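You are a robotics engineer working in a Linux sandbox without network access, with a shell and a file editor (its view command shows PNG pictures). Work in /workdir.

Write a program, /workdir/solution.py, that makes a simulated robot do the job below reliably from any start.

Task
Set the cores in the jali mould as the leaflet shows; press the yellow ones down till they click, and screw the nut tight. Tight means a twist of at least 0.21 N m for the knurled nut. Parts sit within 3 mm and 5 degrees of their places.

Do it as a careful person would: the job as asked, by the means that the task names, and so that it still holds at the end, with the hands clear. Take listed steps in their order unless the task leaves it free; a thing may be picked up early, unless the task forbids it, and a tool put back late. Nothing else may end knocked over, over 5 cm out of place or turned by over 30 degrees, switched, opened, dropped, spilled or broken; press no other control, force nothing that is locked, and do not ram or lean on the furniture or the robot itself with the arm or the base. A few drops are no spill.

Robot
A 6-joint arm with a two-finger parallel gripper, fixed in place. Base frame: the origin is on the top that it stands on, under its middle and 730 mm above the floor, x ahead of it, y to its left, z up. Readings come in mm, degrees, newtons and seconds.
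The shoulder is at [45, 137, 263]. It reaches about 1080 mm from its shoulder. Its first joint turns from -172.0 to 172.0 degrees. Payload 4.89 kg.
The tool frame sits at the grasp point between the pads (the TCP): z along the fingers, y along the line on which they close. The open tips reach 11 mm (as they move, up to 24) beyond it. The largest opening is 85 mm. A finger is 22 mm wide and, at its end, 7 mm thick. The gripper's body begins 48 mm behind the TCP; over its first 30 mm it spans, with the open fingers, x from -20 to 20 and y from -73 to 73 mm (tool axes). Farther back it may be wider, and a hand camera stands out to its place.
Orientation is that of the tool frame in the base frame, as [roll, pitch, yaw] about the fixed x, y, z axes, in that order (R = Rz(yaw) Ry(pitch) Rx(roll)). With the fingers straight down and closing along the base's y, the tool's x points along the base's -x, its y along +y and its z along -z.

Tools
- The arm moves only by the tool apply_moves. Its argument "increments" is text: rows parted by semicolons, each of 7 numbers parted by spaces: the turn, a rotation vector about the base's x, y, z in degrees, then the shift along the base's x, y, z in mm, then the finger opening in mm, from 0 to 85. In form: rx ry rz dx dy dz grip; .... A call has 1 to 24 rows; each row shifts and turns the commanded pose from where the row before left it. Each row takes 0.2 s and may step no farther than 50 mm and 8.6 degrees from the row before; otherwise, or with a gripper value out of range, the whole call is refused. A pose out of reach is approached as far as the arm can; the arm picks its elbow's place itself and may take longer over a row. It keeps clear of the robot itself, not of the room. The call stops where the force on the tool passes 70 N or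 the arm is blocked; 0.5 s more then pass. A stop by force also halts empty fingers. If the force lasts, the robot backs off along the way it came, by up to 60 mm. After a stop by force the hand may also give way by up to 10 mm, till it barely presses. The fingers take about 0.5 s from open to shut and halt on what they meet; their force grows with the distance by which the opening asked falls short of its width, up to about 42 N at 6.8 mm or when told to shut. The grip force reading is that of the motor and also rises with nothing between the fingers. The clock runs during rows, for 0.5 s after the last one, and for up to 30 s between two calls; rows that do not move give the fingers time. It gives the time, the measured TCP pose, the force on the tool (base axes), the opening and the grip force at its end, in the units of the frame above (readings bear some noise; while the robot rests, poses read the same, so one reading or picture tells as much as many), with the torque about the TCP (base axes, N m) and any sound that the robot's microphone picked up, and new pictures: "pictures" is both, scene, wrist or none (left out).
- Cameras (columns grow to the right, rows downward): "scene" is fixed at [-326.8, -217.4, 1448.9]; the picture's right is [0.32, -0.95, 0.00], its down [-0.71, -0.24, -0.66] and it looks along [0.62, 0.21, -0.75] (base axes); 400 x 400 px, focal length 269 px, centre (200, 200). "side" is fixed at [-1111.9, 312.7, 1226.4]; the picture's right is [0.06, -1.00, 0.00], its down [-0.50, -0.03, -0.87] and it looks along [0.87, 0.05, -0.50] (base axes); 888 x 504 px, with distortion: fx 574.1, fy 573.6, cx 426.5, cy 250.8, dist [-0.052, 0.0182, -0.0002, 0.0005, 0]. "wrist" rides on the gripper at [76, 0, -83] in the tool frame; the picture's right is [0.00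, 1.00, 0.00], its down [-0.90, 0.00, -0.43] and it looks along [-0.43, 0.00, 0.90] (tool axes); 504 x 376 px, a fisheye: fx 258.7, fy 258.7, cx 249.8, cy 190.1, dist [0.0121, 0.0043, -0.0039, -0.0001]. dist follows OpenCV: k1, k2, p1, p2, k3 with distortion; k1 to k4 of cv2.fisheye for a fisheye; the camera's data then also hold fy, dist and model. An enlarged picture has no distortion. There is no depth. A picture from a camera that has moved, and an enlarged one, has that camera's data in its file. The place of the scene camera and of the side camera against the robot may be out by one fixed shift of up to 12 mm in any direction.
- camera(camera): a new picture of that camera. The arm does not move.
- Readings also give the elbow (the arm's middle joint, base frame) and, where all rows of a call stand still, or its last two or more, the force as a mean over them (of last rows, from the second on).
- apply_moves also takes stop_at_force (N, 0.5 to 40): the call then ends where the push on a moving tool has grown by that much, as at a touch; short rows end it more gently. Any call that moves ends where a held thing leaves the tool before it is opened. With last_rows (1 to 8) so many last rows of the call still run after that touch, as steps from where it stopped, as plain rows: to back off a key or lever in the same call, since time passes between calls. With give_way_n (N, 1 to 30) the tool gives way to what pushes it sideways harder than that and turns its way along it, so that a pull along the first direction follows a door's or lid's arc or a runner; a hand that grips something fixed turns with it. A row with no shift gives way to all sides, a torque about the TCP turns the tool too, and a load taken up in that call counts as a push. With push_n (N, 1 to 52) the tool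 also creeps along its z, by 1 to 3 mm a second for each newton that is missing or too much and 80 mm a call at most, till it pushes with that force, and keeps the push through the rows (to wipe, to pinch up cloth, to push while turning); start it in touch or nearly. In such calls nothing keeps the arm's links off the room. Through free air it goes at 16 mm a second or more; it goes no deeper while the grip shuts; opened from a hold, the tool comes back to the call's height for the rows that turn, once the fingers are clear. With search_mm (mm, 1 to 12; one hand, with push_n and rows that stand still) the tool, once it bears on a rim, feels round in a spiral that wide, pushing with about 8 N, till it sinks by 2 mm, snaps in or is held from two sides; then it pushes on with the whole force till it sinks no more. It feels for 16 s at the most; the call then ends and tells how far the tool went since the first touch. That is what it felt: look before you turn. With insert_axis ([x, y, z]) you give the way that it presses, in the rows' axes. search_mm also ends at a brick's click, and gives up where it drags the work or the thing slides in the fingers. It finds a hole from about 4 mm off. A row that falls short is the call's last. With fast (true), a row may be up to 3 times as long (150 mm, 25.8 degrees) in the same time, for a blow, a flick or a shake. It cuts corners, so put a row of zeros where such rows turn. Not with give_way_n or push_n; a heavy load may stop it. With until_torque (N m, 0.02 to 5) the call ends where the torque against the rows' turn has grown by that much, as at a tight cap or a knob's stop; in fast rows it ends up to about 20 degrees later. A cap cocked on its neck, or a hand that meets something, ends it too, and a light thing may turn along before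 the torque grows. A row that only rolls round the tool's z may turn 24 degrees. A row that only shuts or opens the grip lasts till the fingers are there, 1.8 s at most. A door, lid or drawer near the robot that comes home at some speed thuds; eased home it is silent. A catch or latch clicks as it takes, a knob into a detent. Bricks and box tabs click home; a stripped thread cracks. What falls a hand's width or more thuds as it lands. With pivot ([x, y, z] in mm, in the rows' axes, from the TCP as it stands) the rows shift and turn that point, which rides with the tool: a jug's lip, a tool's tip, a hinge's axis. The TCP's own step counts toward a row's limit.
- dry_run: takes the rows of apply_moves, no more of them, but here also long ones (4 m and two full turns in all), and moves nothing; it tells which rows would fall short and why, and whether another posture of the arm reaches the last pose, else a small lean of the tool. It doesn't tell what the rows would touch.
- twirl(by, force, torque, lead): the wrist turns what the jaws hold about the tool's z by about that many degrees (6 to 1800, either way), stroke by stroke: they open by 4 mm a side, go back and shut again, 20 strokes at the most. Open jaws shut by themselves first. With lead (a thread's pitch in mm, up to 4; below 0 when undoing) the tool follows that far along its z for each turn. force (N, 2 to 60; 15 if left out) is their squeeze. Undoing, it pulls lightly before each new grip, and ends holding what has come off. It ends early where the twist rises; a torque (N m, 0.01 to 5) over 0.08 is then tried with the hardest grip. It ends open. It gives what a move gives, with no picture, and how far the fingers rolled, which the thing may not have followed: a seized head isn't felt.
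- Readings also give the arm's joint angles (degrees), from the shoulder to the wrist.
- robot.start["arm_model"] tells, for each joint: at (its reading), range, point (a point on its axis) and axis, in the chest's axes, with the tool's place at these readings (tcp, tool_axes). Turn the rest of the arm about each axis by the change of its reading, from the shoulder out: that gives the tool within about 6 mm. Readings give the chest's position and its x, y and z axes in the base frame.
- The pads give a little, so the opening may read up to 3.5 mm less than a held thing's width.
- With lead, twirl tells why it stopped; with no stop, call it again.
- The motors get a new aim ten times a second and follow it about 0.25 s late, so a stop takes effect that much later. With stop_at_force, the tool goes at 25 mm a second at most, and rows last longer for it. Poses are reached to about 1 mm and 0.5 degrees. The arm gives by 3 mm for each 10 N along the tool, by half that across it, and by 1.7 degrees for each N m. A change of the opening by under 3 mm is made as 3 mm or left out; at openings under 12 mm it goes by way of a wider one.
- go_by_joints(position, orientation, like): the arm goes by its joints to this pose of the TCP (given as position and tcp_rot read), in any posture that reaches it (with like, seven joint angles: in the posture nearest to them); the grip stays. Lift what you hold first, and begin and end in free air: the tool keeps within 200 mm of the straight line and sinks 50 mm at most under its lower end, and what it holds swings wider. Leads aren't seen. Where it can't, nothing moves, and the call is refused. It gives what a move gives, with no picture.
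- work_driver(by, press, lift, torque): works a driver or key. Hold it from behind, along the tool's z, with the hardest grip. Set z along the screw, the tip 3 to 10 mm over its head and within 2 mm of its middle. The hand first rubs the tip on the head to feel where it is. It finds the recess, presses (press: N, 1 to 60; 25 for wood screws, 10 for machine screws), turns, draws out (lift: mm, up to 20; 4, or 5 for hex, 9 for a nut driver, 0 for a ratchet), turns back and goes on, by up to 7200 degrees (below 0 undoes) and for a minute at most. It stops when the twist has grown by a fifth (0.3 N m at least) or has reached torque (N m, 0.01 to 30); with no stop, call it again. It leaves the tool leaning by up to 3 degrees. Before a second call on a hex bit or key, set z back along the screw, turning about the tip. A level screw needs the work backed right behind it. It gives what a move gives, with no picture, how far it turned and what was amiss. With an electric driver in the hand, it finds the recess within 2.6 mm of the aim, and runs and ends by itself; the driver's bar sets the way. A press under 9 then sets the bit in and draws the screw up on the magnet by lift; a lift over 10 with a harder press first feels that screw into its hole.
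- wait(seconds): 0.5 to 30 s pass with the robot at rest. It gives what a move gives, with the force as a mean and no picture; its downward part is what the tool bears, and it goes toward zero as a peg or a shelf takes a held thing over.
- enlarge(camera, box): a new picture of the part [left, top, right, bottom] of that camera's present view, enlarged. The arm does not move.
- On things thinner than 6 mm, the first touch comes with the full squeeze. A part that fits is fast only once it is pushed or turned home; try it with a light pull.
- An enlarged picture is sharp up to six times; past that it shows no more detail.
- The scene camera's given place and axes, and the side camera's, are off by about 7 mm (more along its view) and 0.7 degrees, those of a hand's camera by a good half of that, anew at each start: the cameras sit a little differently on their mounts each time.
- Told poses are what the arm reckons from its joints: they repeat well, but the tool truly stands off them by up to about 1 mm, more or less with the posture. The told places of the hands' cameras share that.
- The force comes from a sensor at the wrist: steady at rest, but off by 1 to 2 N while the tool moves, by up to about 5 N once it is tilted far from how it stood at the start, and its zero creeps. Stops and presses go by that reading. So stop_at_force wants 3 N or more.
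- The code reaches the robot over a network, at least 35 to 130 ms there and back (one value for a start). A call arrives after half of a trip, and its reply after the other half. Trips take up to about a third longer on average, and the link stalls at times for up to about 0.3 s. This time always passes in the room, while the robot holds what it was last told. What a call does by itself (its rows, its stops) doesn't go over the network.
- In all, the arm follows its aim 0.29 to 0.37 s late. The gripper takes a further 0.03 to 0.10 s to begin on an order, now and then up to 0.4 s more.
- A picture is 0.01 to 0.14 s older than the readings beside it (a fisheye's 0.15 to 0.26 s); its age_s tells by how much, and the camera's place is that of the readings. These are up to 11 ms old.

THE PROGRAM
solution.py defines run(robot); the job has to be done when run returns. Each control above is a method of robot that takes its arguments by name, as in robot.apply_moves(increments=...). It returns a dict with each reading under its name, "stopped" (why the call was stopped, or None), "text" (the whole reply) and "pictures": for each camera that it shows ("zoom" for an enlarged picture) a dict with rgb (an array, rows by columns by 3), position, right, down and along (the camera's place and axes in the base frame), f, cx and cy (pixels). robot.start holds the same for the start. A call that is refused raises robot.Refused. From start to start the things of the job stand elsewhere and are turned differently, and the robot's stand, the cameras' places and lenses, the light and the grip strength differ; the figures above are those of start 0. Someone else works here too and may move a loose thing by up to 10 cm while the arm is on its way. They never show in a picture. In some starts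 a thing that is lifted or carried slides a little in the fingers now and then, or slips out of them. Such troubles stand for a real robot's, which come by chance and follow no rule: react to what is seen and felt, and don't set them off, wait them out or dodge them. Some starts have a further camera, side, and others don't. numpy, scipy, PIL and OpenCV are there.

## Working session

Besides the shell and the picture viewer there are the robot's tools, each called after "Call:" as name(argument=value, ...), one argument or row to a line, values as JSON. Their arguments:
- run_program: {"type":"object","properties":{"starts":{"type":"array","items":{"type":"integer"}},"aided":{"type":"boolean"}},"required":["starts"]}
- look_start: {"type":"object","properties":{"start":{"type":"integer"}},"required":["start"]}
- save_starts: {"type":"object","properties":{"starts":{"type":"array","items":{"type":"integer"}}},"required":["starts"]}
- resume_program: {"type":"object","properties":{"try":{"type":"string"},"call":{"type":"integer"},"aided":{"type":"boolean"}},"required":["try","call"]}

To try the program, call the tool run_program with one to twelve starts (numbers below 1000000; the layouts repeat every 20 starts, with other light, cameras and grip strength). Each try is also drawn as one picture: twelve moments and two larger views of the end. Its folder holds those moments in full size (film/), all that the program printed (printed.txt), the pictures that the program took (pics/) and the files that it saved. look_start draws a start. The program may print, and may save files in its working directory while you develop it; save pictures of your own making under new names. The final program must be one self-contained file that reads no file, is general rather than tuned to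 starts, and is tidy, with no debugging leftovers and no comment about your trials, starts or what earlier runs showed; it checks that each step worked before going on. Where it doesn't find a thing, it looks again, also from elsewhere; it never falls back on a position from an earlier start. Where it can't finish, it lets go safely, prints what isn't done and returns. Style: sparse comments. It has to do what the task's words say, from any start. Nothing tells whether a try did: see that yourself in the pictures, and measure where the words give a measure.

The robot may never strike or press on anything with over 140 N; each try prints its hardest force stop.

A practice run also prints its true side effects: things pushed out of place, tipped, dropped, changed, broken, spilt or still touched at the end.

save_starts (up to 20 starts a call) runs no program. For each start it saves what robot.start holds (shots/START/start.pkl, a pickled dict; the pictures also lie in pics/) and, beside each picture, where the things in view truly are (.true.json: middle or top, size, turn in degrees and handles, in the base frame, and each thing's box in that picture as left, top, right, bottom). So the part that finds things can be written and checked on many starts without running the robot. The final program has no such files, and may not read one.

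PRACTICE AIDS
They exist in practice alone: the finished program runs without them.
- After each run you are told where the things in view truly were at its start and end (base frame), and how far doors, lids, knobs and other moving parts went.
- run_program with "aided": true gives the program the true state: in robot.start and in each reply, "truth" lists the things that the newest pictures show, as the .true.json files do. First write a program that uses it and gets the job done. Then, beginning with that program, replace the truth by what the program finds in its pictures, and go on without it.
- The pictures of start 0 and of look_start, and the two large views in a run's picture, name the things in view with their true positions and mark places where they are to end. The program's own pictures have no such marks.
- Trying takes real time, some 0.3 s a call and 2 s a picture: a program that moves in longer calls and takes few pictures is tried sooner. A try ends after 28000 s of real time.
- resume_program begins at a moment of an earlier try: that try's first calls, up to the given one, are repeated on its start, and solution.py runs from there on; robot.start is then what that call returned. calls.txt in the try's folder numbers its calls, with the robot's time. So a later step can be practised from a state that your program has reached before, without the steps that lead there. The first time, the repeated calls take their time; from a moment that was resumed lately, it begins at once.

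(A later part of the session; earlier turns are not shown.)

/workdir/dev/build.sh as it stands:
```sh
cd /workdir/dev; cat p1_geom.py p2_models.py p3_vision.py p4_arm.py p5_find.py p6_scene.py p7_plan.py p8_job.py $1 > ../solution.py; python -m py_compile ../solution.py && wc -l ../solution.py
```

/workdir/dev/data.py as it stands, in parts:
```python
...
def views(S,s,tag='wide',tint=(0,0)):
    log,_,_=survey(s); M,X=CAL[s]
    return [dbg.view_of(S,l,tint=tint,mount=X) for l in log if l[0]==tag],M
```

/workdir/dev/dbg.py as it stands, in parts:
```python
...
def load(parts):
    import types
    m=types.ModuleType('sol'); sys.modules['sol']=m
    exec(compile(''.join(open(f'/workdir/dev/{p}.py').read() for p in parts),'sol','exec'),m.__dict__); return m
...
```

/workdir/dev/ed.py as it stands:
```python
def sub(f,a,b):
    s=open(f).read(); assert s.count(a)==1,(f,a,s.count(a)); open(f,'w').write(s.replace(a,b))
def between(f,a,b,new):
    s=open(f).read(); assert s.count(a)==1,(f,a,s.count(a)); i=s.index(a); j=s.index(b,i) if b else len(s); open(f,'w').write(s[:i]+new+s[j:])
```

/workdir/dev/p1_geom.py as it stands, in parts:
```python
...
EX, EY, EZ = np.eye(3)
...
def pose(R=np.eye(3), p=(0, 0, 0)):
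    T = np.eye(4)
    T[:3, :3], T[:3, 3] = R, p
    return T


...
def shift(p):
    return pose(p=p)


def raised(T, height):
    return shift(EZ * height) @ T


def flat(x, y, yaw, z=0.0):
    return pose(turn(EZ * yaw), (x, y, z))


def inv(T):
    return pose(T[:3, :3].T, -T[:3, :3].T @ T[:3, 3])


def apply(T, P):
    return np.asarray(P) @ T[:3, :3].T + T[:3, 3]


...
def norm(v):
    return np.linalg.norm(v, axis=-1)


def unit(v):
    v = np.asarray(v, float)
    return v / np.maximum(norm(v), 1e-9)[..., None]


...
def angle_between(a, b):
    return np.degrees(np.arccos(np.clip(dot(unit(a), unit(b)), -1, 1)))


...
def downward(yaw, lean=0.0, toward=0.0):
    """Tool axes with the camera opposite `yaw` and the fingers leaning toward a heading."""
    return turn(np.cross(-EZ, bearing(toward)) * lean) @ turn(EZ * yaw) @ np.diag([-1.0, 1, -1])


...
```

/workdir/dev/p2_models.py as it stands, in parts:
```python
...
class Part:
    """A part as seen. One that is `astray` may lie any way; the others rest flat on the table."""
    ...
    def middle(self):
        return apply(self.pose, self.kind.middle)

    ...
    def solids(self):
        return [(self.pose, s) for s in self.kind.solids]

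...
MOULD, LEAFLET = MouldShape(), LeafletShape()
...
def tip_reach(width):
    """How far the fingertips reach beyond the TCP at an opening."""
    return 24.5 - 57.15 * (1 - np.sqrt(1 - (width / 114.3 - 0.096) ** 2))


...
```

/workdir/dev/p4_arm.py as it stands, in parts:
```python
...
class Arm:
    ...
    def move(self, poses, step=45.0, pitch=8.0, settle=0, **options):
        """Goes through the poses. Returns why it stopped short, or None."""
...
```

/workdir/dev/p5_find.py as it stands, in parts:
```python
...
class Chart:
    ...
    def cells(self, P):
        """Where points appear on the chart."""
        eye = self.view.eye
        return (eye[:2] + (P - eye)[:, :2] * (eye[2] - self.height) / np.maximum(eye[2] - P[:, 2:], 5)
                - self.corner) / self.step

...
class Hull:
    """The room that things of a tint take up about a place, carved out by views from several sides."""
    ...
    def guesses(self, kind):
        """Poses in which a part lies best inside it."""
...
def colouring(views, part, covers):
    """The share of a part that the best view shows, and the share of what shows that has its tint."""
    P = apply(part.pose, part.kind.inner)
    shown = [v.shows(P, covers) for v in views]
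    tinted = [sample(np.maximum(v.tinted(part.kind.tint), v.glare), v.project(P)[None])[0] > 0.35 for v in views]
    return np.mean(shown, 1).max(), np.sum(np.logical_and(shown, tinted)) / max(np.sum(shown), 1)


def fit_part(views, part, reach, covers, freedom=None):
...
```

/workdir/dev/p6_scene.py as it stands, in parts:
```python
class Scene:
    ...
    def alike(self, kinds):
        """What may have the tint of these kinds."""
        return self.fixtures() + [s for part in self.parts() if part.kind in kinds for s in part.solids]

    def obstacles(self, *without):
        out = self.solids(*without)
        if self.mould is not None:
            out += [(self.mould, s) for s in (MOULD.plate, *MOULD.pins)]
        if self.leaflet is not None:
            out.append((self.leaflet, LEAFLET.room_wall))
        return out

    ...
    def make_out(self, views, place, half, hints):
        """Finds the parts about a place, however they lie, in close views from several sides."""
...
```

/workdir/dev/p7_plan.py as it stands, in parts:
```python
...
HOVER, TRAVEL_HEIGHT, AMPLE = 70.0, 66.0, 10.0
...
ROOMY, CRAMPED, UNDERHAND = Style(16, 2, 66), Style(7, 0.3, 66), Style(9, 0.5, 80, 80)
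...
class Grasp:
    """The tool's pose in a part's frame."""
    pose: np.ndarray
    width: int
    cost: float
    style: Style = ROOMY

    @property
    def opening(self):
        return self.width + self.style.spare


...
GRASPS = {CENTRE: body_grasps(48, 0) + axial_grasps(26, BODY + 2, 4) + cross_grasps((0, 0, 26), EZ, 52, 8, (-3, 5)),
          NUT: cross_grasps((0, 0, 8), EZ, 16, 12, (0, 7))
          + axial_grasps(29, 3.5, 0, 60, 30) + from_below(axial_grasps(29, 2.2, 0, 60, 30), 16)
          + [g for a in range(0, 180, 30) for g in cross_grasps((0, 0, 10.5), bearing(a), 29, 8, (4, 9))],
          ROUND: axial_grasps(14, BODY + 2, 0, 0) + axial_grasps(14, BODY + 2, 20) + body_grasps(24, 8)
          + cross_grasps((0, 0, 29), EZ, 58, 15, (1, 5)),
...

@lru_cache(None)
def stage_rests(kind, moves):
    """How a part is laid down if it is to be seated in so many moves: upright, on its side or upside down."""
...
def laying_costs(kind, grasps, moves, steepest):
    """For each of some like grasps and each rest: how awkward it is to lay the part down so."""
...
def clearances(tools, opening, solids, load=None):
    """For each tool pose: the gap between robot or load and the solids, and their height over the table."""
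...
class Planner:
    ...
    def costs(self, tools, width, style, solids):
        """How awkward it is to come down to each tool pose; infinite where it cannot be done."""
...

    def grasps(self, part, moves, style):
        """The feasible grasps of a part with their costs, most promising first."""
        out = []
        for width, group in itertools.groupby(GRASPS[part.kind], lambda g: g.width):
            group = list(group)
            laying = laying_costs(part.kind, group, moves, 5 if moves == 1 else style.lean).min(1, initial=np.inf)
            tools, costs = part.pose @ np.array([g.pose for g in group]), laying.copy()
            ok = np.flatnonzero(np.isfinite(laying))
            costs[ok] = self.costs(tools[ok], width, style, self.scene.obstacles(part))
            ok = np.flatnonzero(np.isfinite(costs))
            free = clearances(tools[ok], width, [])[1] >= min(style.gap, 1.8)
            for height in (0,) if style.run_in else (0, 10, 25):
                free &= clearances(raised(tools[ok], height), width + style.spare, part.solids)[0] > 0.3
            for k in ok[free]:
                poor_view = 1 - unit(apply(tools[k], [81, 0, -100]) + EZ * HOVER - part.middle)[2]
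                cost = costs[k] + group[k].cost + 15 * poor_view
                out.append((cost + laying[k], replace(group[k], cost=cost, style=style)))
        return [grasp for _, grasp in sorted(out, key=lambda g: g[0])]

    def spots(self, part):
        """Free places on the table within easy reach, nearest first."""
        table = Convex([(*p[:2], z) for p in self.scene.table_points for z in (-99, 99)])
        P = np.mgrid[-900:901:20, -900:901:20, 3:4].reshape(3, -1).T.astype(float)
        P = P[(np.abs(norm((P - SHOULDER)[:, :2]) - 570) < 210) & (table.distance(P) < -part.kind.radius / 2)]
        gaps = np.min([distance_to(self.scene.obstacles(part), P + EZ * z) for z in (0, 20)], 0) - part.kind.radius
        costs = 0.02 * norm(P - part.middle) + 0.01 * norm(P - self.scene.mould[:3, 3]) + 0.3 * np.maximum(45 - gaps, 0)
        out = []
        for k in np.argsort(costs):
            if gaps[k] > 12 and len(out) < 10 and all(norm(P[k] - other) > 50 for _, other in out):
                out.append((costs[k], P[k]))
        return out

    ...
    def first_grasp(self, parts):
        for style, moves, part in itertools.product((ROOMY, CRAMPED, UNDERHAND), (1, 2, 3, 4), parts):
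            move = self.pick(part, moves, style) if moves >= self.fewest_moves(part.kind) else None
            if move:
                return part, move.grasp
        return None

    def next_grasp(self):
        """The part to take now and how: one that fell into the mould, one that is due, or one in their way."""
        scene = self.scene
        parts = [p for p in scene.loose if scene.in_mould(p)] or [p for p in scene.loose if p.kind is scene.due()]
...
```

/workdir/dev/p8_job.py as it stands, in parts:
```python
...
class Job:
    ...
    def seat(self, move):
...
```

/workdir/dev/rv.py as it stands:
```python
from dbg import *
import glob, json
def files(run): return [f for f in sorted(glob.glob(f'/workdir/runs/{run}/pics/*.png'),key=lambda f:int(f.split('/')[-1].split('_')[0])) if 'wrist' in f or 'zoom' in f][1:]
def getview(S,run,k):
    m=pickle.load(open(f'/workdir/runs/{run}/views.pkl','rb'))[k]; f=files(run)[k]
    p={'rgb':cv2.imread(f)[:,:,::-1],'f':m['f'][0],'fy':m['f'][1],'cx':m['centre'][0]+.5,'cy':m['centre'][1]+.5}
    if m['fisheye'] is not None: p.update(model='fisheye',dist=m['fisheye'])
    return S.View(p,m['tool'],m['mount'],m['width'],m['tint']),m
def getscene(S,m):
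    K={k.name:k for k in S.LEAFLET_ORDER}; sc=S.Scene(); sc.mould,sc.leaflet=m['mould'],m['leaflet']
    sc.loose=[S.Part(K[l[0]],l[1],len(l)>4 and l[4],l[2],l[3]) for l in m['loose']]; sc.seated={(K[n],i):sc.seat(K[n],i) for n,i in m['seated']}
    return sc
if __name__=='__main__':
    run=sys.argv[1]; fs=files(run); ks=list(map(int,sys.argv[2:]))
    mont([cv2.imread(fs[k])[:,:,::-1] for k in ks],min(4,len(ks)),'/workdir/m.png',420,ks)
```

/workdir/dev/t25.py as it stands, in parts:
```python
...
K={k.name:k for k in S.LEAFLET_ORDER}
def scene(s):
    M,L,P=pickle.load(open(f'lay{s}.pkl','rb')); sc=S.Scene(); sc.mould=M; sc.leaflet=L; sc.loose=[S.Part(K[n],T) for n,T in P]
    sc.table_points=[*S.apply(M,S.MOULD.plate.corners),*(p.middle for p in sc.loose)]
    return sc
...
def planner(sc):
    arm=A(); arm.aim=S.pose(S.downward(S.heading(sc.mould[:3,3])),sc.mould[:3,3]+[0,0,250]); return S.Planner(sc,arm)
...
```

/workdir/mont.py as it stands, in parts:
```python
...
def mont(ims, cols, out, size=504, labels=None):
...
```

```bash
cd /workdir/runs; for s in 33 34 36 37 38; do echo == $s; grep -E "INJECTED|TROUBLE|stud" 021_start$s/notes.txt | cut -c1-200 | awk '{k=$3 $4 $5 $6 $7; if (k!=last || $3!="TROUBLE") print; last=k}' | head -22; done
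```

```text
== 33
  68.9 v16 INJECTED centre core
  69.9 v16 TROUBLE the centre core slipped out [ 599.8 -341.1  121. ] 0.00
  99.2 v21 study [ 516.05 -377.84   30.  ] 95 4
  99.2 v21 studied [('centre core', array([ 513. , -383. ,   28.1]), array([ 0.89,  0.45, -0.  ]), 0.6)]
 533.1 v77 INJECTED yellow core
 534.1 v77 TROUBLE the yellow core slipped out [ 600.3 -287.6  141. ] 0.00
 560.4 v82 study [ 656.87 -262.59   30.  ] 95 4
 560.4 v82 studied [('yellow core', array([ 656.9, -262.7,   27.1]), array([-0., -0.,  1.]), 0.84)]
 784.5 v127 INJECTED petal core
 785.5 v127 TROUBLE the petal core slipped out [ 662.3 -276.4  141.1] 0.00
 811.8 v132 study [ 667.1  -271.71   30.  ] 95 4
 811.8 v132 studied [('petal core', array([ 663.7, -276.2,   26.8]), array([-0.01,  0.01,  1.  ]), 0.9)]
 922.6 v158 INJECTED petal core
 923.6 v158 TROUBLE the petal core slipped out [ 652.8 -337.5  151.9] 0.00
 956.8 v165 study [ 774.49 -272.86   30.  ] 95 4
 956.8 v165 studied [('petal core', array([ 774.5, -272.8,   20.8]), array([ 0.95,  0.32, -0.01]), 0.8)]
== 34
  68.6 v17 TROUBLE the centre core cannot be made out in the fingers [ 325.8 -361.8  106.5] 47.60
 542.5 v83 INJECTED yellow core
 543.4 v83 TROUBLE the yellow core slipped out [ 550.  -292.2  140.9] 0.00
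 569.4 v88 study [ 647.46 -293.47   30.  ] 95 4
 569.4 v88 studied [('yellow core', array([ 646.1, -293.8,   27.1]), array([0., 0., 1.]), 0.93)]
 652.6 v105 TROUBLE the yellow core slipped out [ 815.1 -277.1  100.2] 0.00
 679.3 v112 TROUBLE the yellow core cannot go where it was meant to [ 799.7 -255.   107.3] 23.60
 713.6 v118 INJECTED yellow core
 714.5 v118 TROUBLE the yellow core slipped out [ 496.4 -239.9  140.9] 0.00
 736.6 v123 study [ 497.37 -238.86   30.  ] 95 4
 736.6 v123 studied [('yellow core', array([ 496.1, -239. ,   28.6]), array([ 0., -0.,  1.]), 0.9)]
 815.8 v142 TROUBLE the petal core slipped out [626.7  66.9 130.8] 0.00
 838.4 v147 INJECTED petal core
 839.4 v147 TROUBLE the petal core slipped out [ 486.3 -175.7  140.8] 0.00
 861.8 v152 study [ 465.81 -192.09   30.  ] 95 4
 861.8 v152 studied [('petal core', array([ 466.2, -186.9,   36.6]), array([-0.45, -0.45,  0.77]), 0.93)]
1107.9 v206 INJECTED fan core
1108.8 v206 TROUBLE the fan core slipped out [ 550.9 -333.2  140.2] 0.00
1135.4 v211 study [ 551.9  -335.52   30.  ] 95 4
1135.4 v211 studied [('fan core', array([ 549.5, -333.7,   26.9]), array([-0., -0.,  1.]), 0.89)]
== 36
  68.3 v16 INJECTED centre core
  69.3 v16 TROUBLE the centre core slipped out [ 548.7 -251.7  119.2] 0.00
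 109.4 v23 study [ 360.16 -295.63   30.  ] 95 4
 109.4 v23 studied [('centre core', array([ 359.8, -295.6,   22.7]), array([-0.45,  0.89,  0.  ]), 0.6)]
 178.2 v35 study [ 379.04 -239.73   30.  ] 95 4
 178.2 v35 studied [('centre core', array([ 379.3, -238.9,   23.5]), array([ 0.87,  0.5 , -0.  ]), 0.66)]
 277.8 v55 INJECTED knurled nut
 278.8 v55 TROUBLE the knurled nut slipped out [ 599.3 -291.   115.4] 0.00
 306.2 v60 study [ 550.35 -355.23   30.  ] 95 4
 306.2 v60 studied []
 332.4 v64 study [ 599.3 -291.    30. ] 150 4
 332.4 v64 studied [('knurled nut', array([ 549.2, -354. ,   16.7]), array([ 0., -0., -1.]), 0.53)]
 366.0 v73 TROUBLE the knurled nut cannot be made out in the fingers [ 359.6 -463.8   95. ] 27.90
 813.4 v137 TROUBLE no yellow core can be made out [ 927.4 -126.7  100.4] 74.40
== 37
 359.0 v47 INJECTED yellow core
 359.8 v47 TROUBLE the yellow core slipped out [ 449.7 -287.2  140. ] 0.00
 381.0 v52 study [ 542.14 -273.39   30.  ] 95 4
 381.0 v52 studied [('yellow core', array([ 539.7, -272.5,   27.1]), array([-0.,  0.,  1.]), 0.93)]
 597.8 v95 INJECTED yellow core
 598.6 v95 TROUBLE the yellow core slipped out [ 450.6 -393.2  140. ] 0.00
 623.3 v100 study [ 478.35 -386.38   30.  ] 95 4
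 623.3 v100 studied [('yellow core', array([ 477.6, -387.5,   26.3]), array([0.83, 0.16, 0.54]), 0.95)]
 879.3 v165 INJECTED fan core
 880.1 v165 TROUBLE the fan core slipped out [ 450.2 -435.4  140.3] 0.00
 904.3 v170 study [ 454.26 -434.6    30.  ] 95 4
 904.3 v170 studied [('fan core', array([ 449.8, -434. ,   26.9]), array([-0., -0.,  1.]), 0.95)]
 956.1 v182 INJECTED fan core
 957.0 v182 TROUBLE the fan core slipped out [ 544.9 -340.8  140.7] 0.00
 984.1 v187 study [ 544.27 -337.81   30.  ] 95 4
 984.1 v187 studied [('fan core', array([ 545.2, -339.9,   27. ]), array([-0.01,  0.  ,  1.  ]), 0.89)]
== 38
 112.3 v26 INJECTED centre core
 113.2 v26 TROUBLE the centre core slipped out [ 500.7 -289.7  121.5] 0.00
 133.6 v31 study [ 499.56 -290.51   30.  ] 95 4
 133.6 v31 studied [('centre core', array([ 499.9, -289.9,   24.8]), array([0., 0., 1.]), 0.86)]
 616.7 v107 TROUBLE no yellow core can be made out [ 955.4 -263.5   97.4] 74.80
```

```bash
cd /workdir/runs; grep -n -B22 -m1 "no yellow core can be made" 021_start38/notes.txt | cut -c1-200;  grep -n -B12 -m1 "no yellow core can be made" 021_start36/notes.txt | cut -c1-200
```

```text
85- 515.3 v81 gripped 24.00 24 [ 0.5  -0.   -0.13] [1.66 0.85 0.48]
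86- 515.3 v82 shut 0.47 [-0.29 -0.1   0.  ] [-0.    0.24  0.  ]
87- 523.1 v83 grip yellow core 0.99 False [ 0.   -0.3   0.18] [ 0.38 -0.    0.  ]
88- 530.5 v84 stood 0.43 [-2.31 -0.75 -0.35]
89- 537.1 v86 examined yellow core [599.83 -60.33  23.2 ] ([600.   -60.09  23.2 ] 0.98) 14 16
90- 542.6 v87 there 0.98 (1.00 1.00) 0.26
91- 544.0 v87 gripped 14.00 14 [0.   0.09 0.12] [-0.28 -0.2   0.77]
92- 544.0 v88 shut 1.00 [-0.09 -0.21  0.  ] [0. 0. 0.]
93- 549.6 v89 grip yellow core 1.00 False [-0.    0.07  0.04] [ 0.08  0.28 -0.  ]
94- 549.6 v90 mouldcheck 0.98 1197.75 (0.92 0.05)
95- 554.0 v91 grip yellow core 1.00 False [ 0.    0.03 -0.03] [ 0.07  0.27 -0.  ]
96- 559.0 v91 insert True 1.42 [-0.15  0.13] [0.03 0.02 1.04]
97- 560.8 v91   REPLY snap | None | [ 447.1 -290.1   70.4] 14.00
98- 560.8 v91 press [-1.89  2.4  15.62] -1.60 True
99- 570.5 v93 examined yellow core [ 955.16 -252.97   12.  ] ([ 955.48 -252.77   12.  ] 0.94) 24 16
100- 577.1 v95 examined yellow core [ 955.48 -252.77   12.  ] ([ 955.44 -252.2    12.  ] 0.99) 58 16
101- 583.9 v97 examined yellow core [ 955.44 -252.2    12.  ] ([ 955.38 -252.73   12.  ] 0.96) 24 16
102- 590.4 v99 examined yellow core [ 955.38 -252.73   12.  ] ([ 955.66 -252.26   12.  ] 1.00) 58 16
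103- 597.0 v101 examined yellow core [ 955.66 -252.26   12.  ] ([ 955.56 -252.61   12.  ] 0.96) 24 16
104- 603.6 v103 examined yellow core [ 955.56 -252.61   12.  ] ([ 955.62 -252.44   12.  ] 0.99) 58 16
105- 610.2 v105 examined yellow core [ 955.62 -252.44   12.  ] ([ 955.41 -252.84   12.  ] 0.96) 24 16
106- 616.7 v107 examined yellow core [ 955.41 -252.84   12.  ] ([ 955.43 -252.24   12.  ] 1.00) 58 16
107: 616.7 v107 TROUBLE no yellow core can be made out [ 955.4 -263.5   97.4] 74.80
119- 761.5 v121 insert True 2.01 [-0.09  0.15] [-0.89  0.71  1.35]
120- 763.4 v121 press [-4.48  3.22 16.22] -0.40 False
121- 765.0 v121   REPLY snap | None | [ 653.  -290.    70.7] 13.90
122- 765.0 v121 press [-7.08  4.24 20.32] -1.20 True
123- 774.2 v123 examined yellow core [ 922.65 -123.5    12.  ] ([ 922.26 -124.18   12.  ] 0.90) 24 16
124- 779.9 v125 examined yellow core [ 922.26 -124.18   12.  ] ([ 923.03 -123.71   12.  ] 0.97) 58 16
125- 785.5 v127 examined yellow core [ 923.03 -123.71   12.  ] ([ 922.32 -124.12   12.  ] 0.92) 24 16
126- 791.0 v129 examined yellow core [ 922.32 -124.12   12.  ] ([ 922.76 -125.14   12.  ] 0.91) 58 16
127- 796.6 v131 examined yellow core [ 922.76 -125.14   12.  ] ([ 922.54 -124.33   12.  ] 0.91) 24 16
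128- 802.3 v133 examined yellow core [ 922.54 -124.33   12.  ] ([ 923.02 -123.89   12.  ] 0.98) 58 16
129- 808.0 v135 examined yellow core [ 923.02 -123.89   12.  ] ([ 922.14 -124.28   12.  ] 0.91) 24 16
130- 813.4 v137 examined yellow core [ 922.14 -124.28   12.  ] ([ 922.88 -124.85   12.  ] 0.94) 58 16
131: 813.4 v137 TROUBLE no yellow core can be made out [ 927.4 -126.7  100.4] 74.40
```

```bash
cd /workdir/dev; python - <<'E'
from rv import *
ims=[];lab=[]
for run,ks in (('021_start32',(33,34,35,36)),('021_start31',(227,228,229,230)),('021_start35',(166,167,168,169)),('021_start36',(56,57,58,59))):
    fs=files(run); ims+=[cv2.imread(fs[k])[:,:,::-1] for k in ks]; lab+=list(ks)
mont(ims,4,'/workdir/m.png',380,lab)
E
```

```text
(no output)
```

View /workdir/m.png

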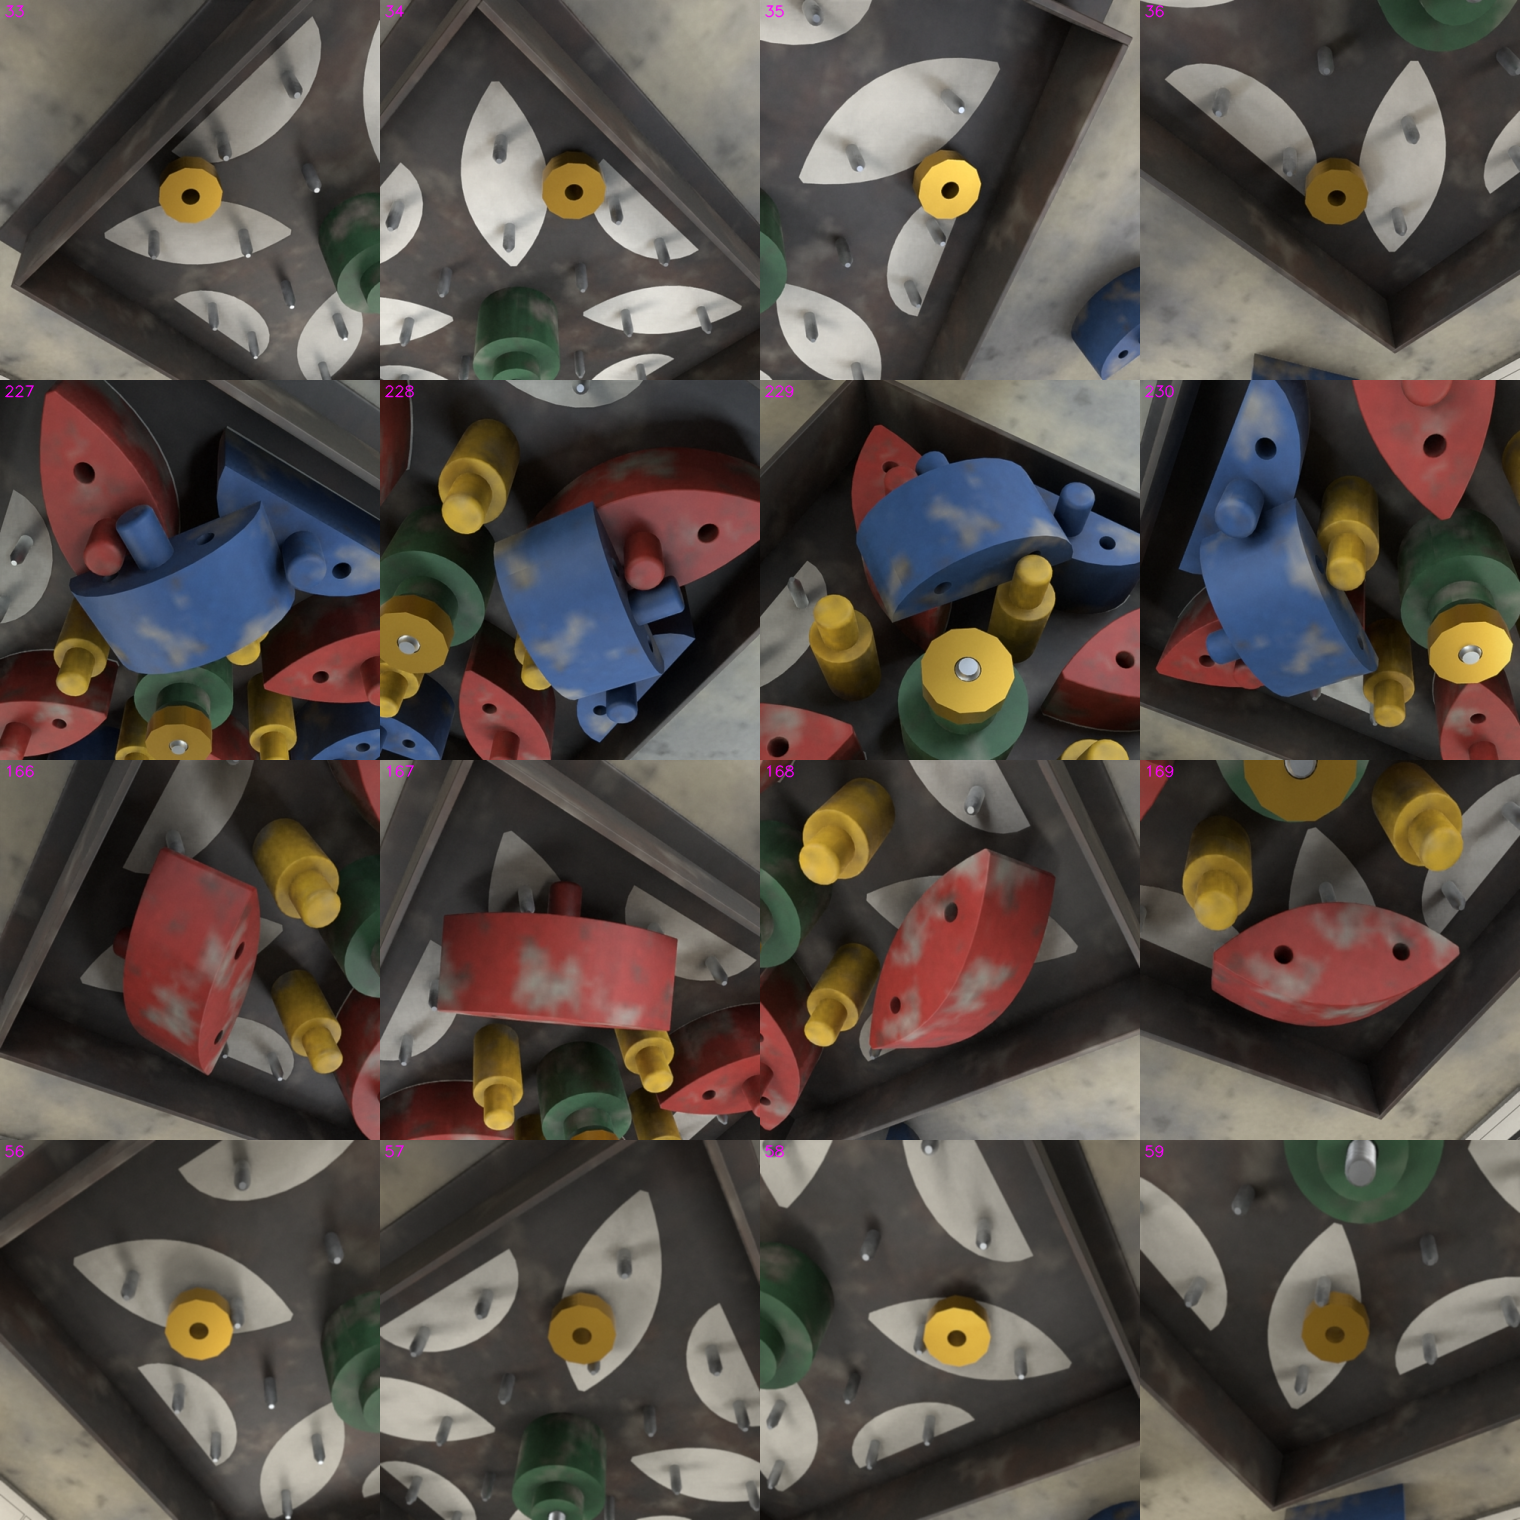

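```bash
cd /workdir/dev; cat > t28.py <<'E'
from rv import *
import time
S=load(['p1_geom','p2_models','p3_vision','p4_arm','p5_find','p6_scene','p7_plan'])
for run,ks,place in (('021_start32',(33,34,35,36),(525,55,30)),('021_start36',(56,57,58,59),(550,-355,30))):
    V=[getview(S,run,k) for k in ks]; views=[v for v,_ in V]; sc=getscene(S,V[-1][1]); kinds=[S.ROUND,S.NUT]
    hull=S.Hull(views,kinds[0].tint,np.array(place),95,sc.solids(),sc.alike(kinds)); print(len(hull.cells),hull.core,hull.cells.mean(0))
    for g in hull.guesses(S.NUT):
        f=S.fit_part(views,g,6,sc.solids()); print(g.middle,g.pose[:3,2],'->',f.middle,f.pose[:3,2],round(f.quality,2),S.colouring(views,f,sc.solids()))
    for yaw in (0,10,20):
        f=S.fit_part(views,S.Part(S.NUT,S.flat(*hull.core[:2],yaw,4),True),6,sc.solids()); print('up',f.middle,f.pose[:3,2],round(f.quality,2))
E
python t28.py
```

```text
664 [523.  50.  12.] [525.86  53.52  14.88]
[524.34  54.09  15.67] [ 0.94 -0.32  0.08] -> [523.99  54.79  13.22] [ 0.79 -0.41  0.46] 0.3 (np.float64(1.0), np.float64(1.0))
[524.49  54.42  14.89] [ 0.85 -0.52 -0.04] -> [523.63  54.9   13.11] [ 0.8  -0.46  0.39] 0.26 (np.float64(1.0), np.float64(1.0))
[527.22  52.42  13.82] [-0.75  0.66 -0.  ] -> [528.87  51.79  15.58] [-0.81  0.57  0.14] 0.24 (np.float64(1.0), np.float64(1.0))
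[524.53  52.6   13.72] [0.83 0.55 0.05] -> [524.42  51.96  12.89] [0.55 0.7  0.45] 0.33 (np.float64(1.0), np.float64(1.0))
[525.52  52.93  13.96] [-0.93  0.36 -0.09] -> [528.63  52.45  15.  ] [-0.9   0.42 -0.06] 0.21 (np.float64(1.0), np.float64(1.0))
[527.49  54.22  13.65] [-0.91 -0.4   0.1 ] -> [528.89  55.54  12.2 ] [-0.8  -0.5   0.35] 0.27 (np.float64(1.0), np.float64(1.0))
[524.68  52.43  16.08] [ 0.74  0.65 -0.16] -> [524.41  51.96  12.89] [0.55 0.7  0.45] 0.33 (np.float64(1.0), np.float64(1.0))
[524.72  54.36  14.95] [ 0.72 -0.48  0.51] -> [524.73  54.4   13.26] [ 0.6  -0.43  0.67] 0.34 (np.float64(1.0), np.float64(1.0))
[524.88  54.87  16.75] [ 0.63 -0.78  0.03] -> [522.81  56.94  13.77] [ 0.57 -0.81  0.14] 0.25 (np.float64(1.0), np.float64(0.9946808510638298))
[524.29  53.29  16.16] [ 0.97  0.15 -0.21] -> [521.74  52.88  18.18] [ 0.91  0.1  -0.41] 0.29 (np.float64(1.0), np.float64(1.0))
[526.69  55.06  13.92] [-0.44 -0.89 -0.06] -> [526.67  58.67  13.84] [-0.22 -0.97  0.08] 0.32 (np.float64(1.0), np.float64(1.0))
[525.1   52.16  13.28] [0.49 0.81 0.31] -> [524.55  52.09  12.99] [0.52 0.68 0.52] 0.3 (np.float64(1.0), np.float64(1.0))
up [525.94  53.5   11.92] [ 0.   -0.01  1.  ] 0.86
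up [525.94  53.59  11.85] [ 0. -0.  1.] 0.8
up [525.95  53.5   11.92] [ 0.   -0.01  1.  ] 0.87
630 [ 545. -357.   12.] [ 549.41 -354.5    14.33]
[ 550.11 -353.01   13.69] [-0.44 -0.89 -0.06] -> [ 550.62 -349.58   14.23] [-0.37 -0.92 -0.11] 0.24 (np.float64(1.0), np.float64(1.0))
[ 549.25 -356.24   13.53] [0.07 1.   0.02] -> [ 549.14 -356.43   12.74] [-0.05  0.91  0.41] 0.31 (np.float64(1.0), np.float64(1.0))
[ 549.12 -356.13   14.11] [ 0.14  0.94 -0.31] -> [ 547.96 -356.6    18.26] [ 0.26  0.57 -0.78] 0.3 (np.float64(1.0), np.float64(1.0))
[ 550.59 -353.36   13.55] [-0.72 -0.69  0.02] -> [ 552.46 -350.6    13.53] [-0.69 -0.72  0.  ] 0.27 (np.float64(1.0), np.float64(0.9893617021276596))
[ 550.36 -355.9    13.81] [-0.59  0.8  -0.13] -> [ 551.8  -358.08   12.96] [-0.6   0.8   0.08] 0.27 (np.float64(1.0), np.float64(1.0))
[ 549.4  -352.87   15.25] [-0.02 -0.98  0.2 ] -> [ 549.06 -351.66   12.79] [ 0.06 -0.91  0.42] 0.3 (np.float64(1.0), np.float64(1.0))
[ 548.36 -355.91   13.62] [ 0.59  0.81 -0.03] -> [ 546.31 -357.85   12.99] [0.57 0.82 0.08] 0.28 (np.float64(1.0), np.float64(0.9946808510638298))
[ 548.2  -353.75   15.26] [0.68 0.71 0.18] -> [ 547.95 -355.37   12.62] [0.57 0.66 0.49] 0.32 (np.float64(1.0), np.float64(0.9893617021276596))
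[ 550.91 -353.86   13.42] [-0.91 -0.4   0.1 ] -> [ 550.63 -352.98   12.74] [-0.74 -0.42  0.53] 0.3 (np.float64(1.0), np.float64(1.0))
[ 550.94 -355.     15.14] [-0.93  0.27  0.26] -> [ 550.84 -354.81   11.53] [-0.64  0.28  0.72] 0.31 (np.float64(1.0), np.float64(0.9840425531914894))
[ 550.84 -355.35   15.36] [-0.87  0.48  0.13] -> [ 549.99 -354.65   13.84] [-0.73  0.31  0.61] 0.28 (np.float64(1.0), np.float64(0.9840425531914894))
[ 547.72 -354.79   13.93] [ 0.97  0.15 -0.21] -> [ 544.7  -355.46   14.99] [ 0.96  0.21 -0.16] 0.22 (np.float64(1.0), np.float64(1.0))
up [ 549.17 -354.11   11.24] [-0.  0.  1.] 0.89
up [ 549.15 -354.1    11.24] [0. 0. 1.] 0.91
up [ 549.15 -354.1    11.24] [0. 0. 1.] 0.91
```

```bash
cd /workdir/dev; cat > t29.py <<'E'
from rv import *
from t25 import planner
import t25
S=t25.S
for run,k in (('021_start31',230),('021_start35',169)):
    V=[getview(S,run,j) for j in range(k-3,k+1)]; views=[v for v,_ in V]; sc=getscene(S,V[-1][1]); sc.table_points=[*S.apply(sc.mould,S.MOULD.plate.corners),*(S.Part(t25.K[l[0]],l[1]).middle for l in pickle.load(open(f'../runs/{run}/views.pkl','rb'))[14]['loose'])]
    sc.make_out(views,np.array([232,-400,30] if k==230 else [430,-395,30]),95,[])
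    p=[p for p in sc.loose if p.astray][0]; print(p.kind.name,p.middle,p.pose[:3,:3],p.quality)
    pickle.dump((sc.mould,sc.leaflet,[(q.kind.name,q.pose,q.astray) for q in sc.loose],[(a.name,b) for a,b in sc.seated],sc.table_points),open(f'case_{run}.pkl','wb'))
    pl=planner(sc)
    G=S.GRASPS[p.kind]
    for w in sorted({g.width for g in G}):
        tools=p.pose@np.array([g.pose for g in G if g.width==w]); lean=S.angle_between(tools[:,:3,2],-S.EZ); ok=lean<66
        gap=S.clearances(tools[ok],w+7,sc.obstacles(p))[0]; own=S.clearances(tools[ok],w+7,p.solids)[0]
        c=pl.costs(tools,w,S.CRAMPED,sc.obstacles(p))
        print(' w',w,ok.sum(),'gaps',np.sort(gap)[::-1][:6],'feasible',np.isfinite(c).sum())
    for mv in (1,2,3,4): print(mv,len(pl.grasps(p,mv,S.CRAMPED)))
E
python t29.py
```

```text
fan core [ 225.36 -389.41   56.32] [[-0.59 -0.   -0.81]
 [-0.81  0.    0.59]
 [-0.    1.   -0.  ]] 0.8672310587836842
 w 14 156 gaps [ 0.45  0.45 -2.36 -2.36 -2.87 -2.87] feasible 2
 w 28 0 gaps [] feasible 0
 w 40 72 gaps [-2.83 -2.83 -3.25 -4.12 -4.12 -4.53] feasible 0
1 0
2 0
3 0
4 0
petal core [ 430.83 -398.18   31.07] [[-0.44  0.54 -0.72]
 [ 0.89  0.36 -0.27]
 [ 0.12 -0.76 -0.64]] 0.7030611523655954
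 w 14 56 gaps [-8.2  -8.2  -8.4  -8.4  -8.61 -8.61] feasible 0
 w 40 64 gaps [-6.62 -6.62 -8.31 -8.43 -8.59 -8.93] feasible 0
 w 42 84 gaps [-13.92 -13.92 -15.71 -15.71 -16.11 -16.11] feasible 0
1 0
2 0
3 0
4 0
```

```bash
cd /workdir/dev; cat > gen.py <<'E'
import t25, mujoco, pickle, numpy as np
from scipy.spatial.transform import Rotation
S=t25.S; rng=np.random.default_rng(1)
def mesh(name,P): return f'<mesh name="{name}" vertex="{" ".join("%.5f"%v for v in (np.asarray(P)/1000).ravel())}"/>'
order=[(k,i) for k in S.LEAFLET_ORDER for i in range(len(k.seats))]
out=[]
for n in range(280):
    stage=n%14; kind=order[stage][0]
    seated=[o for o in order[:stage] if o[0] is not kind]+[(kind,int(i)) for i in rng.permutation(len(kind.seats))[:order[stage][1]]]
    st=[s.corners for s in (*S.MOULD.walls,S.MOULD.plate,S.MOULD.stud)]+[S.apply(k.seats[i],s.corners) for k,i in seated for s in k.solids]
    assets=''.join(mesh(f'm{j}',P) for j,P in enumerate(st))+''.join(mesh(f'p{j}',s.corners) for j,s in enumerate(kind.solids))
    pins=''.join('<geom type="capsule" size="0.003" fromto="%.4f %.4f 0 %.4f %.4f 0.021"/>'%(*(p.middle[:2]/1000),*(p.middle[:2]/1000)) for p in S.MOULD.pins)
    xml=f'''<mujoco><option timestep="0.001"><flag multiccd="enable"/></option><default><geom friction="0.5 0.005 0.0005" condim="6" solref="0.006 1"/></default><asset>{assets}</asset><worldbody><geom type="plane" size="2 2 .1"/>{pins}
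    {"".join(f'<geom type="mesh" mesh="m{j}"/>' for j in range(len(st)))}<body><freejoint/>{"".join(f'<geom type="mesh" mesh="p{j}" density="1000"/>' for j in range(len(kind.solids)))}</body></worldbody></mujoco>'''
    m=mujoco.MjModel.from_xml_string(xml); d=mujoco.MjData(m)
    xy=rng.uniform(-135,135,2); q=Rotation.from_euler('xyz',[*rng.normal(0,3,2),rng.uniform(0,360)],degrees=True).as_quat()
    d.qpos[:]=[*xy/1000,0.085,q[3],*q[:3]]; d.qvel[:2]=-xy/np.linalg.norm(xy)*rng.uniform(0,0.2)
    for _ in range(2500): mujoco.mj_step(m,d)
    T=S.pose(Rotation.from_quat([*d.qpos[4:7],d.qpos[3]]).as_matrix(),d.qpos[:3]*1000)
    out.append((kind.name,T,[(k.name,i) for k,i in seated]))
pickle.dump(out,open('drops.pkl','wb')); print(len(out),sum(np.abs(o[1][:2,3]).max()<128 for o in out))
E
python gen.py; cat > t30.py <<'E'
import t25, pickle, sys, time, numpy as np
from collections import Counter
S,K=t25.S,t25.K
D=pickle.load(open('drops.pkl','rb'))
def case(n):
    name,T,seated=D[n]; sc=t25.scene([0,3,5,9,12,17,19][n//14%7]); keep=[p for p in sc.loose if p.kind is not K[name]]
    sc.loose=[p for p in keep if any((p.kind.name,i) not in seated for i in range(len(p.kind.seats)))]
    sc.seated={(K[a],i):sc.seat(K[a],i) for a,i in seated}; p=S.Part(K[name],sc.mould@T,True); sc.loose.append(p)
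    return sc,p
if __name__=='__main__':
    ns=eval(sys.argv[1]); tot=Counter(); bad=[]
    for n in ns:
        sc,p=case(n); pl=t25.planner(sc); t=time.time()
        try:
            q,g=pl.next_grasp(); r='ok' if not getattr(g,'makeshift',0) else 'pinch'
        except S.Trouble: r='FAIL'; bad.append(n)
        tot[p.kind.name[0],r]+=1
        if r=='FAIL' or len(sys.argv)>2: print(n,r,p.kind.name,S.apply(D[n][1],p.kind.middle).round(),D[n][1][2,:3].round(2),round(time.time()-t,1),flush=True)
    print(sorted(tot.items()),bad)
E
(timeout 570 python t30.py "range(0,140)" > /tmp/a.txt & timeout 570 python t30.py "range(140,280)" > /tmp/b.txt; wait); tail -n 30 /tmp/a.txt; tail -n 1 /tmp/b.txt
```

```text
280 269
17 FAIL yellow core [-103.  -37.   16.] [-0.92  0.4  -0.  ] 3.9
19 FAIL yellow core [-56. -18.  16.] [-0.63 -0.77 -0.  ] 3.2
32 FAIL yellow core [107. -87.  16.] [-0.63 -0.77 -0.  ] 4.3
33 FAIL yellow core [-90. -35.  16.] [ 0.96  0.29 -0.  ] 3.8
46 FAIL yellow core [  1. -85.  16.] [-1.   0.1 -0. ] 1.9
88 FAIL yellow core [-34. -56.  16.] [-0.88  0.47 -0.  ] 2.2
90 FAIL petal core [-33.  75.  35.] [-0.56 -0.82 -0.14] 0.4
91 FAIL petal core [54. 69. 31.] [ 0.03  0.84 -0.54] 0.3
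106 FAIL petal core [ 78. -32.  36.] [-0.5   0.82 -0.29] 0.3
116 FAIL yellow core [-80. -33.  16.] [-0.34 -0.94 -0.  ] 4.2
121 FAIL petal core [-51. -72.  32.] [ 0.13 -0.72 -0.68] 0.5
[(('c', 'ok'), 10), (('f', 'ok'), 40), (('k', 'ok'), 10), (('p', 'FAIL'), 4), (('p', 'ok'), 36), (('y', 'FAIL'), 7), (('y', 'ok'), 33)] [17, 19, 32, 33, 46, 88, 90, 91, 106, 116, 121]
[(('c', 'ok'), 10), (('f', 'FAIL'), 2), (('f', 'ok'), 38), (('k', 'ok'), 10), (('p', 'FAIL'), 5), (('p', 'ok'), 35), (('y', 'FAIL'), 4), (('y', 'ok'), 36)] [143, 160, 161, 190, 201, 204, 207, 213, 214, 234, 272]
```

```bash
cd /workdir/dev; python - <<'E'
from ed import *
sub('p7_plan.py','''    style: Style = ROOMY

''','''    style: Style = ROOMY
    makeshift: bool = False

''')
sub('p7_plan.py','''@lru_cache(None)
def stage_rests''','''def pinches(part):
    """Makeshift grasps from above on whatever a part offers, ordered by their width."""
    out, surface = [], np.vstack([s.points for s in part.kind.solids])
    leans = [(0, 0), *itertools.product((15, 30, 45), range(0, 360, 45))]
    for yaw, lean in itertools.product(range(0, 180, 10), leans):
        T = inv(part.pose) @ pose(downward(yaw, *lean), part.middle)
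        P = apply(inv(T), surface)
        x, tip = (a.reshape(-1, 1) for a in np.meshgrid(np.arange(-45, 46, 5), P[:, 2].min() + np.arange(5, 30, 3)))
        between, nearby = ((np.abs(P[:, 0] - x) < 10 + extra) & (P[:, 2] < tip - 1.5 + extra) for extra in (0, 4))
        sound, sides = between.any(1), []
        for y in (P[:, 1], -P[:, 1]):
            outermost = np.where(between, y, -99).max(1)
            sound &= np.where(nearby, y, -99).max(1) < outermost + 1.2
            touched = between & (y > outermost[:, None] - 0.6)
            sides.append(touched @ P / np.maximum(touched.sum(1, keepdims=True), 1))
        span, centre = sides[0] - sides[1], (sides[0] + sides[1]) / 2
        slant = angle_between(span, EY)
        for k in np.flatnonzero(sound & (slant < 18) & (span[:, 1] > 12) & (span[:, 1] < 66)):
            width = 2 * round(span[k, 1] / 2 + 0.5)
            held = T @ shift((x[k, 0], centre[k, 1], tip[k, 0] - tip_reach(width)))
            cost = slant[k] + 0.5 * norm(centre[k, ::2]) + 3 * max(0, 6 - tip[k, 0] + centre[k, 2])
            out += [Grasp(held @ flat(0, 0, flip), width, cost, CRAMPED, True) for flip in (0, 180)]
    return sorted(out, key=lambda g: g.width)


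@lru_cache(None)
def stage_rests''')
between('p7_plan.py',"    def grasps(self, part, moves, style):","    def spots(",'''    def feasible(self, part, grasps, style):
        """Those of some like grasps that the hand can get to, with the cost of that added."""
        tools, width = part.pose @ np.reshape([g.pose for g in grasps], (-1, 4, 4)), grasps[0].width
        costs = self.costs(tools, width, style, self.scene.obstacles(part))
        ok = np.flatnonzero(np.isfinite(costs))
        free = clearances(tools[ok], width, [])[1] >= min(style.gap, 1.8)
        for height in (0,) if style.run_in else (0, 10, 25):
            free &= clearances(raised(tools[ok], height), width + style.spare, part.solids)[0] > 0.3
        costs += 15 * (1 - unit((tools @ [81, 0, -100, 1])[:, :3] + EZ * HOVER - part.middle)[:, 2])
        return [replace(grasps[k], cost=grasps[k].cost + costs[k], style=style) for k in ok[free]]

    def grasps(self, part, moves, style):
        """The feasible grasps with which a part can be laid down for so many moves, most promising first."""
        out = []
        for _, group in itertools.groupby(GRASPS[part.kind], lambda g: g.width):
            group = list(group)
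            laying = laying_costs(part.kind, group, moves, 5 if moves == 1 else style.lean).min(1, initial=np.inf)
            group = [replace(g, cost=g.cost + cost) for g, cost in zip(group, laying) if np.isfinite(cost)]
            out += self.feasible(part, group, style) if group else []
        return sorted(out, key=lambda g: g.cost)

''')
sub('p7_plan.py','''            if move:
                return part, move.grasp
        return None
''','''            if move:
                return part, move.grasp
        options = [(part, grasp) for part in parts if part.astray
                   for _, group in itertools.groupby(pinches(part), lambda g: g.width)
                   for grasp in self.feasible(part, list(group), CRAMPED)]
        return min(options, key=lambda option: option[1].cost, default=None)
''')
E
cat > /tmp/bad.txt <<'E'
[17, 19, 32, 33, 46, 88, 90, 91, 106, 116, 121]
[143, 160, 161, 190, 201, 204, 207, 213, 214, 234, 272]
E
(timeout 570 python t30.py "$(head -1 /tmp/bad.txt)" v > /tmp/a.txt & timeout 570 python t30.py "$(tail -1 /tmp/bad.txt)" v > /tmp/b.txt; wait); cat /tmp/a.txt /tmp/b.txt
```

```text
17 pinch yellow core [-103.  -37.   16.] [-0.92  0.4  -0.  ] 9.2
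19 pinch yellow core [-56. -18.  16.] [-0.63 -0.77 -0.  ] 10.2
32 pinch yellow core [107. -87.  16.] [-0.63 -0.77 -0.  ] 8.2
33 pinch yellow core [-90. -35.  16.] [ 0.96  0.29 -0.  ] 7.8
46 pinch yellow core [  1. -85.  16.] [-1.   0.1 -0. ] 9.2
88 pinch yellow core [-34. -56.  16.] [-0.88  0.47 -0.  ] 12.7
90 pinch petal core [-33.  75.  35.] [-0.56 -0.82 -0.14] 4.9
91 pinch petal core [54. 69. 31.] [ 0.03  0.84 -0.54] 2.6
106 pinch petal core [ 78. -32.  36.] [-0.5   0.82 -0.29] 2.7
116 pinch yellow core [-80. -33.  16.] [-0.34 -0.94 -0.  ] 4.3
121 pinch petal core [-51. -72.  32.] [ 0.13 -0.72 -0.68] 1.7
[(('p', 'pinch'), 4), (('y', 'pinch'), 7)] []
143 pinch yellow core [107.  39.  16.] [-0.97 -0.23 -0.  ] 8.7
160 pinch petal core [90. 36. 38.] [-0.53  0.81  0.26] 6.2
161 pinch petal core [43. 73. 31.] [-0.16  0.85 -0.5 ] 3.4
190 pinch petal core [74. 56. 31.] [-0.03 -0.84 -0.55] 2.9
201 pinch yellow core [ 65. 102.  16.] [-0.1  1.  -0. ] 8.5
204 pinch petal core [ 65. -66.  33.] [-0.27  0.65 -0.71] 2.9
207 pinch fan core [  -6. -100.   38.] [-0.65 -0.58 -0.49] 3.7
213 pinch yellow core [39.  7. 16.] [ 0.1  1.  -0. ] 10.6
214 pinch yellow core [ 29. -57.  16.] [-0.29 -0.96 -0.  ] 11.3
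234 pinch fan core [-7. 89. 35.] [ 0.36  0.84 -0.41] 4.1
272 pinch petal core [-58.  68.  32.] [ 0.07 -0.75 -0.66] 2.8
[(('f', 'pinch'), 2), (('p', 'pinch'), 5), (('y', 'pinch'), 4)] []
```

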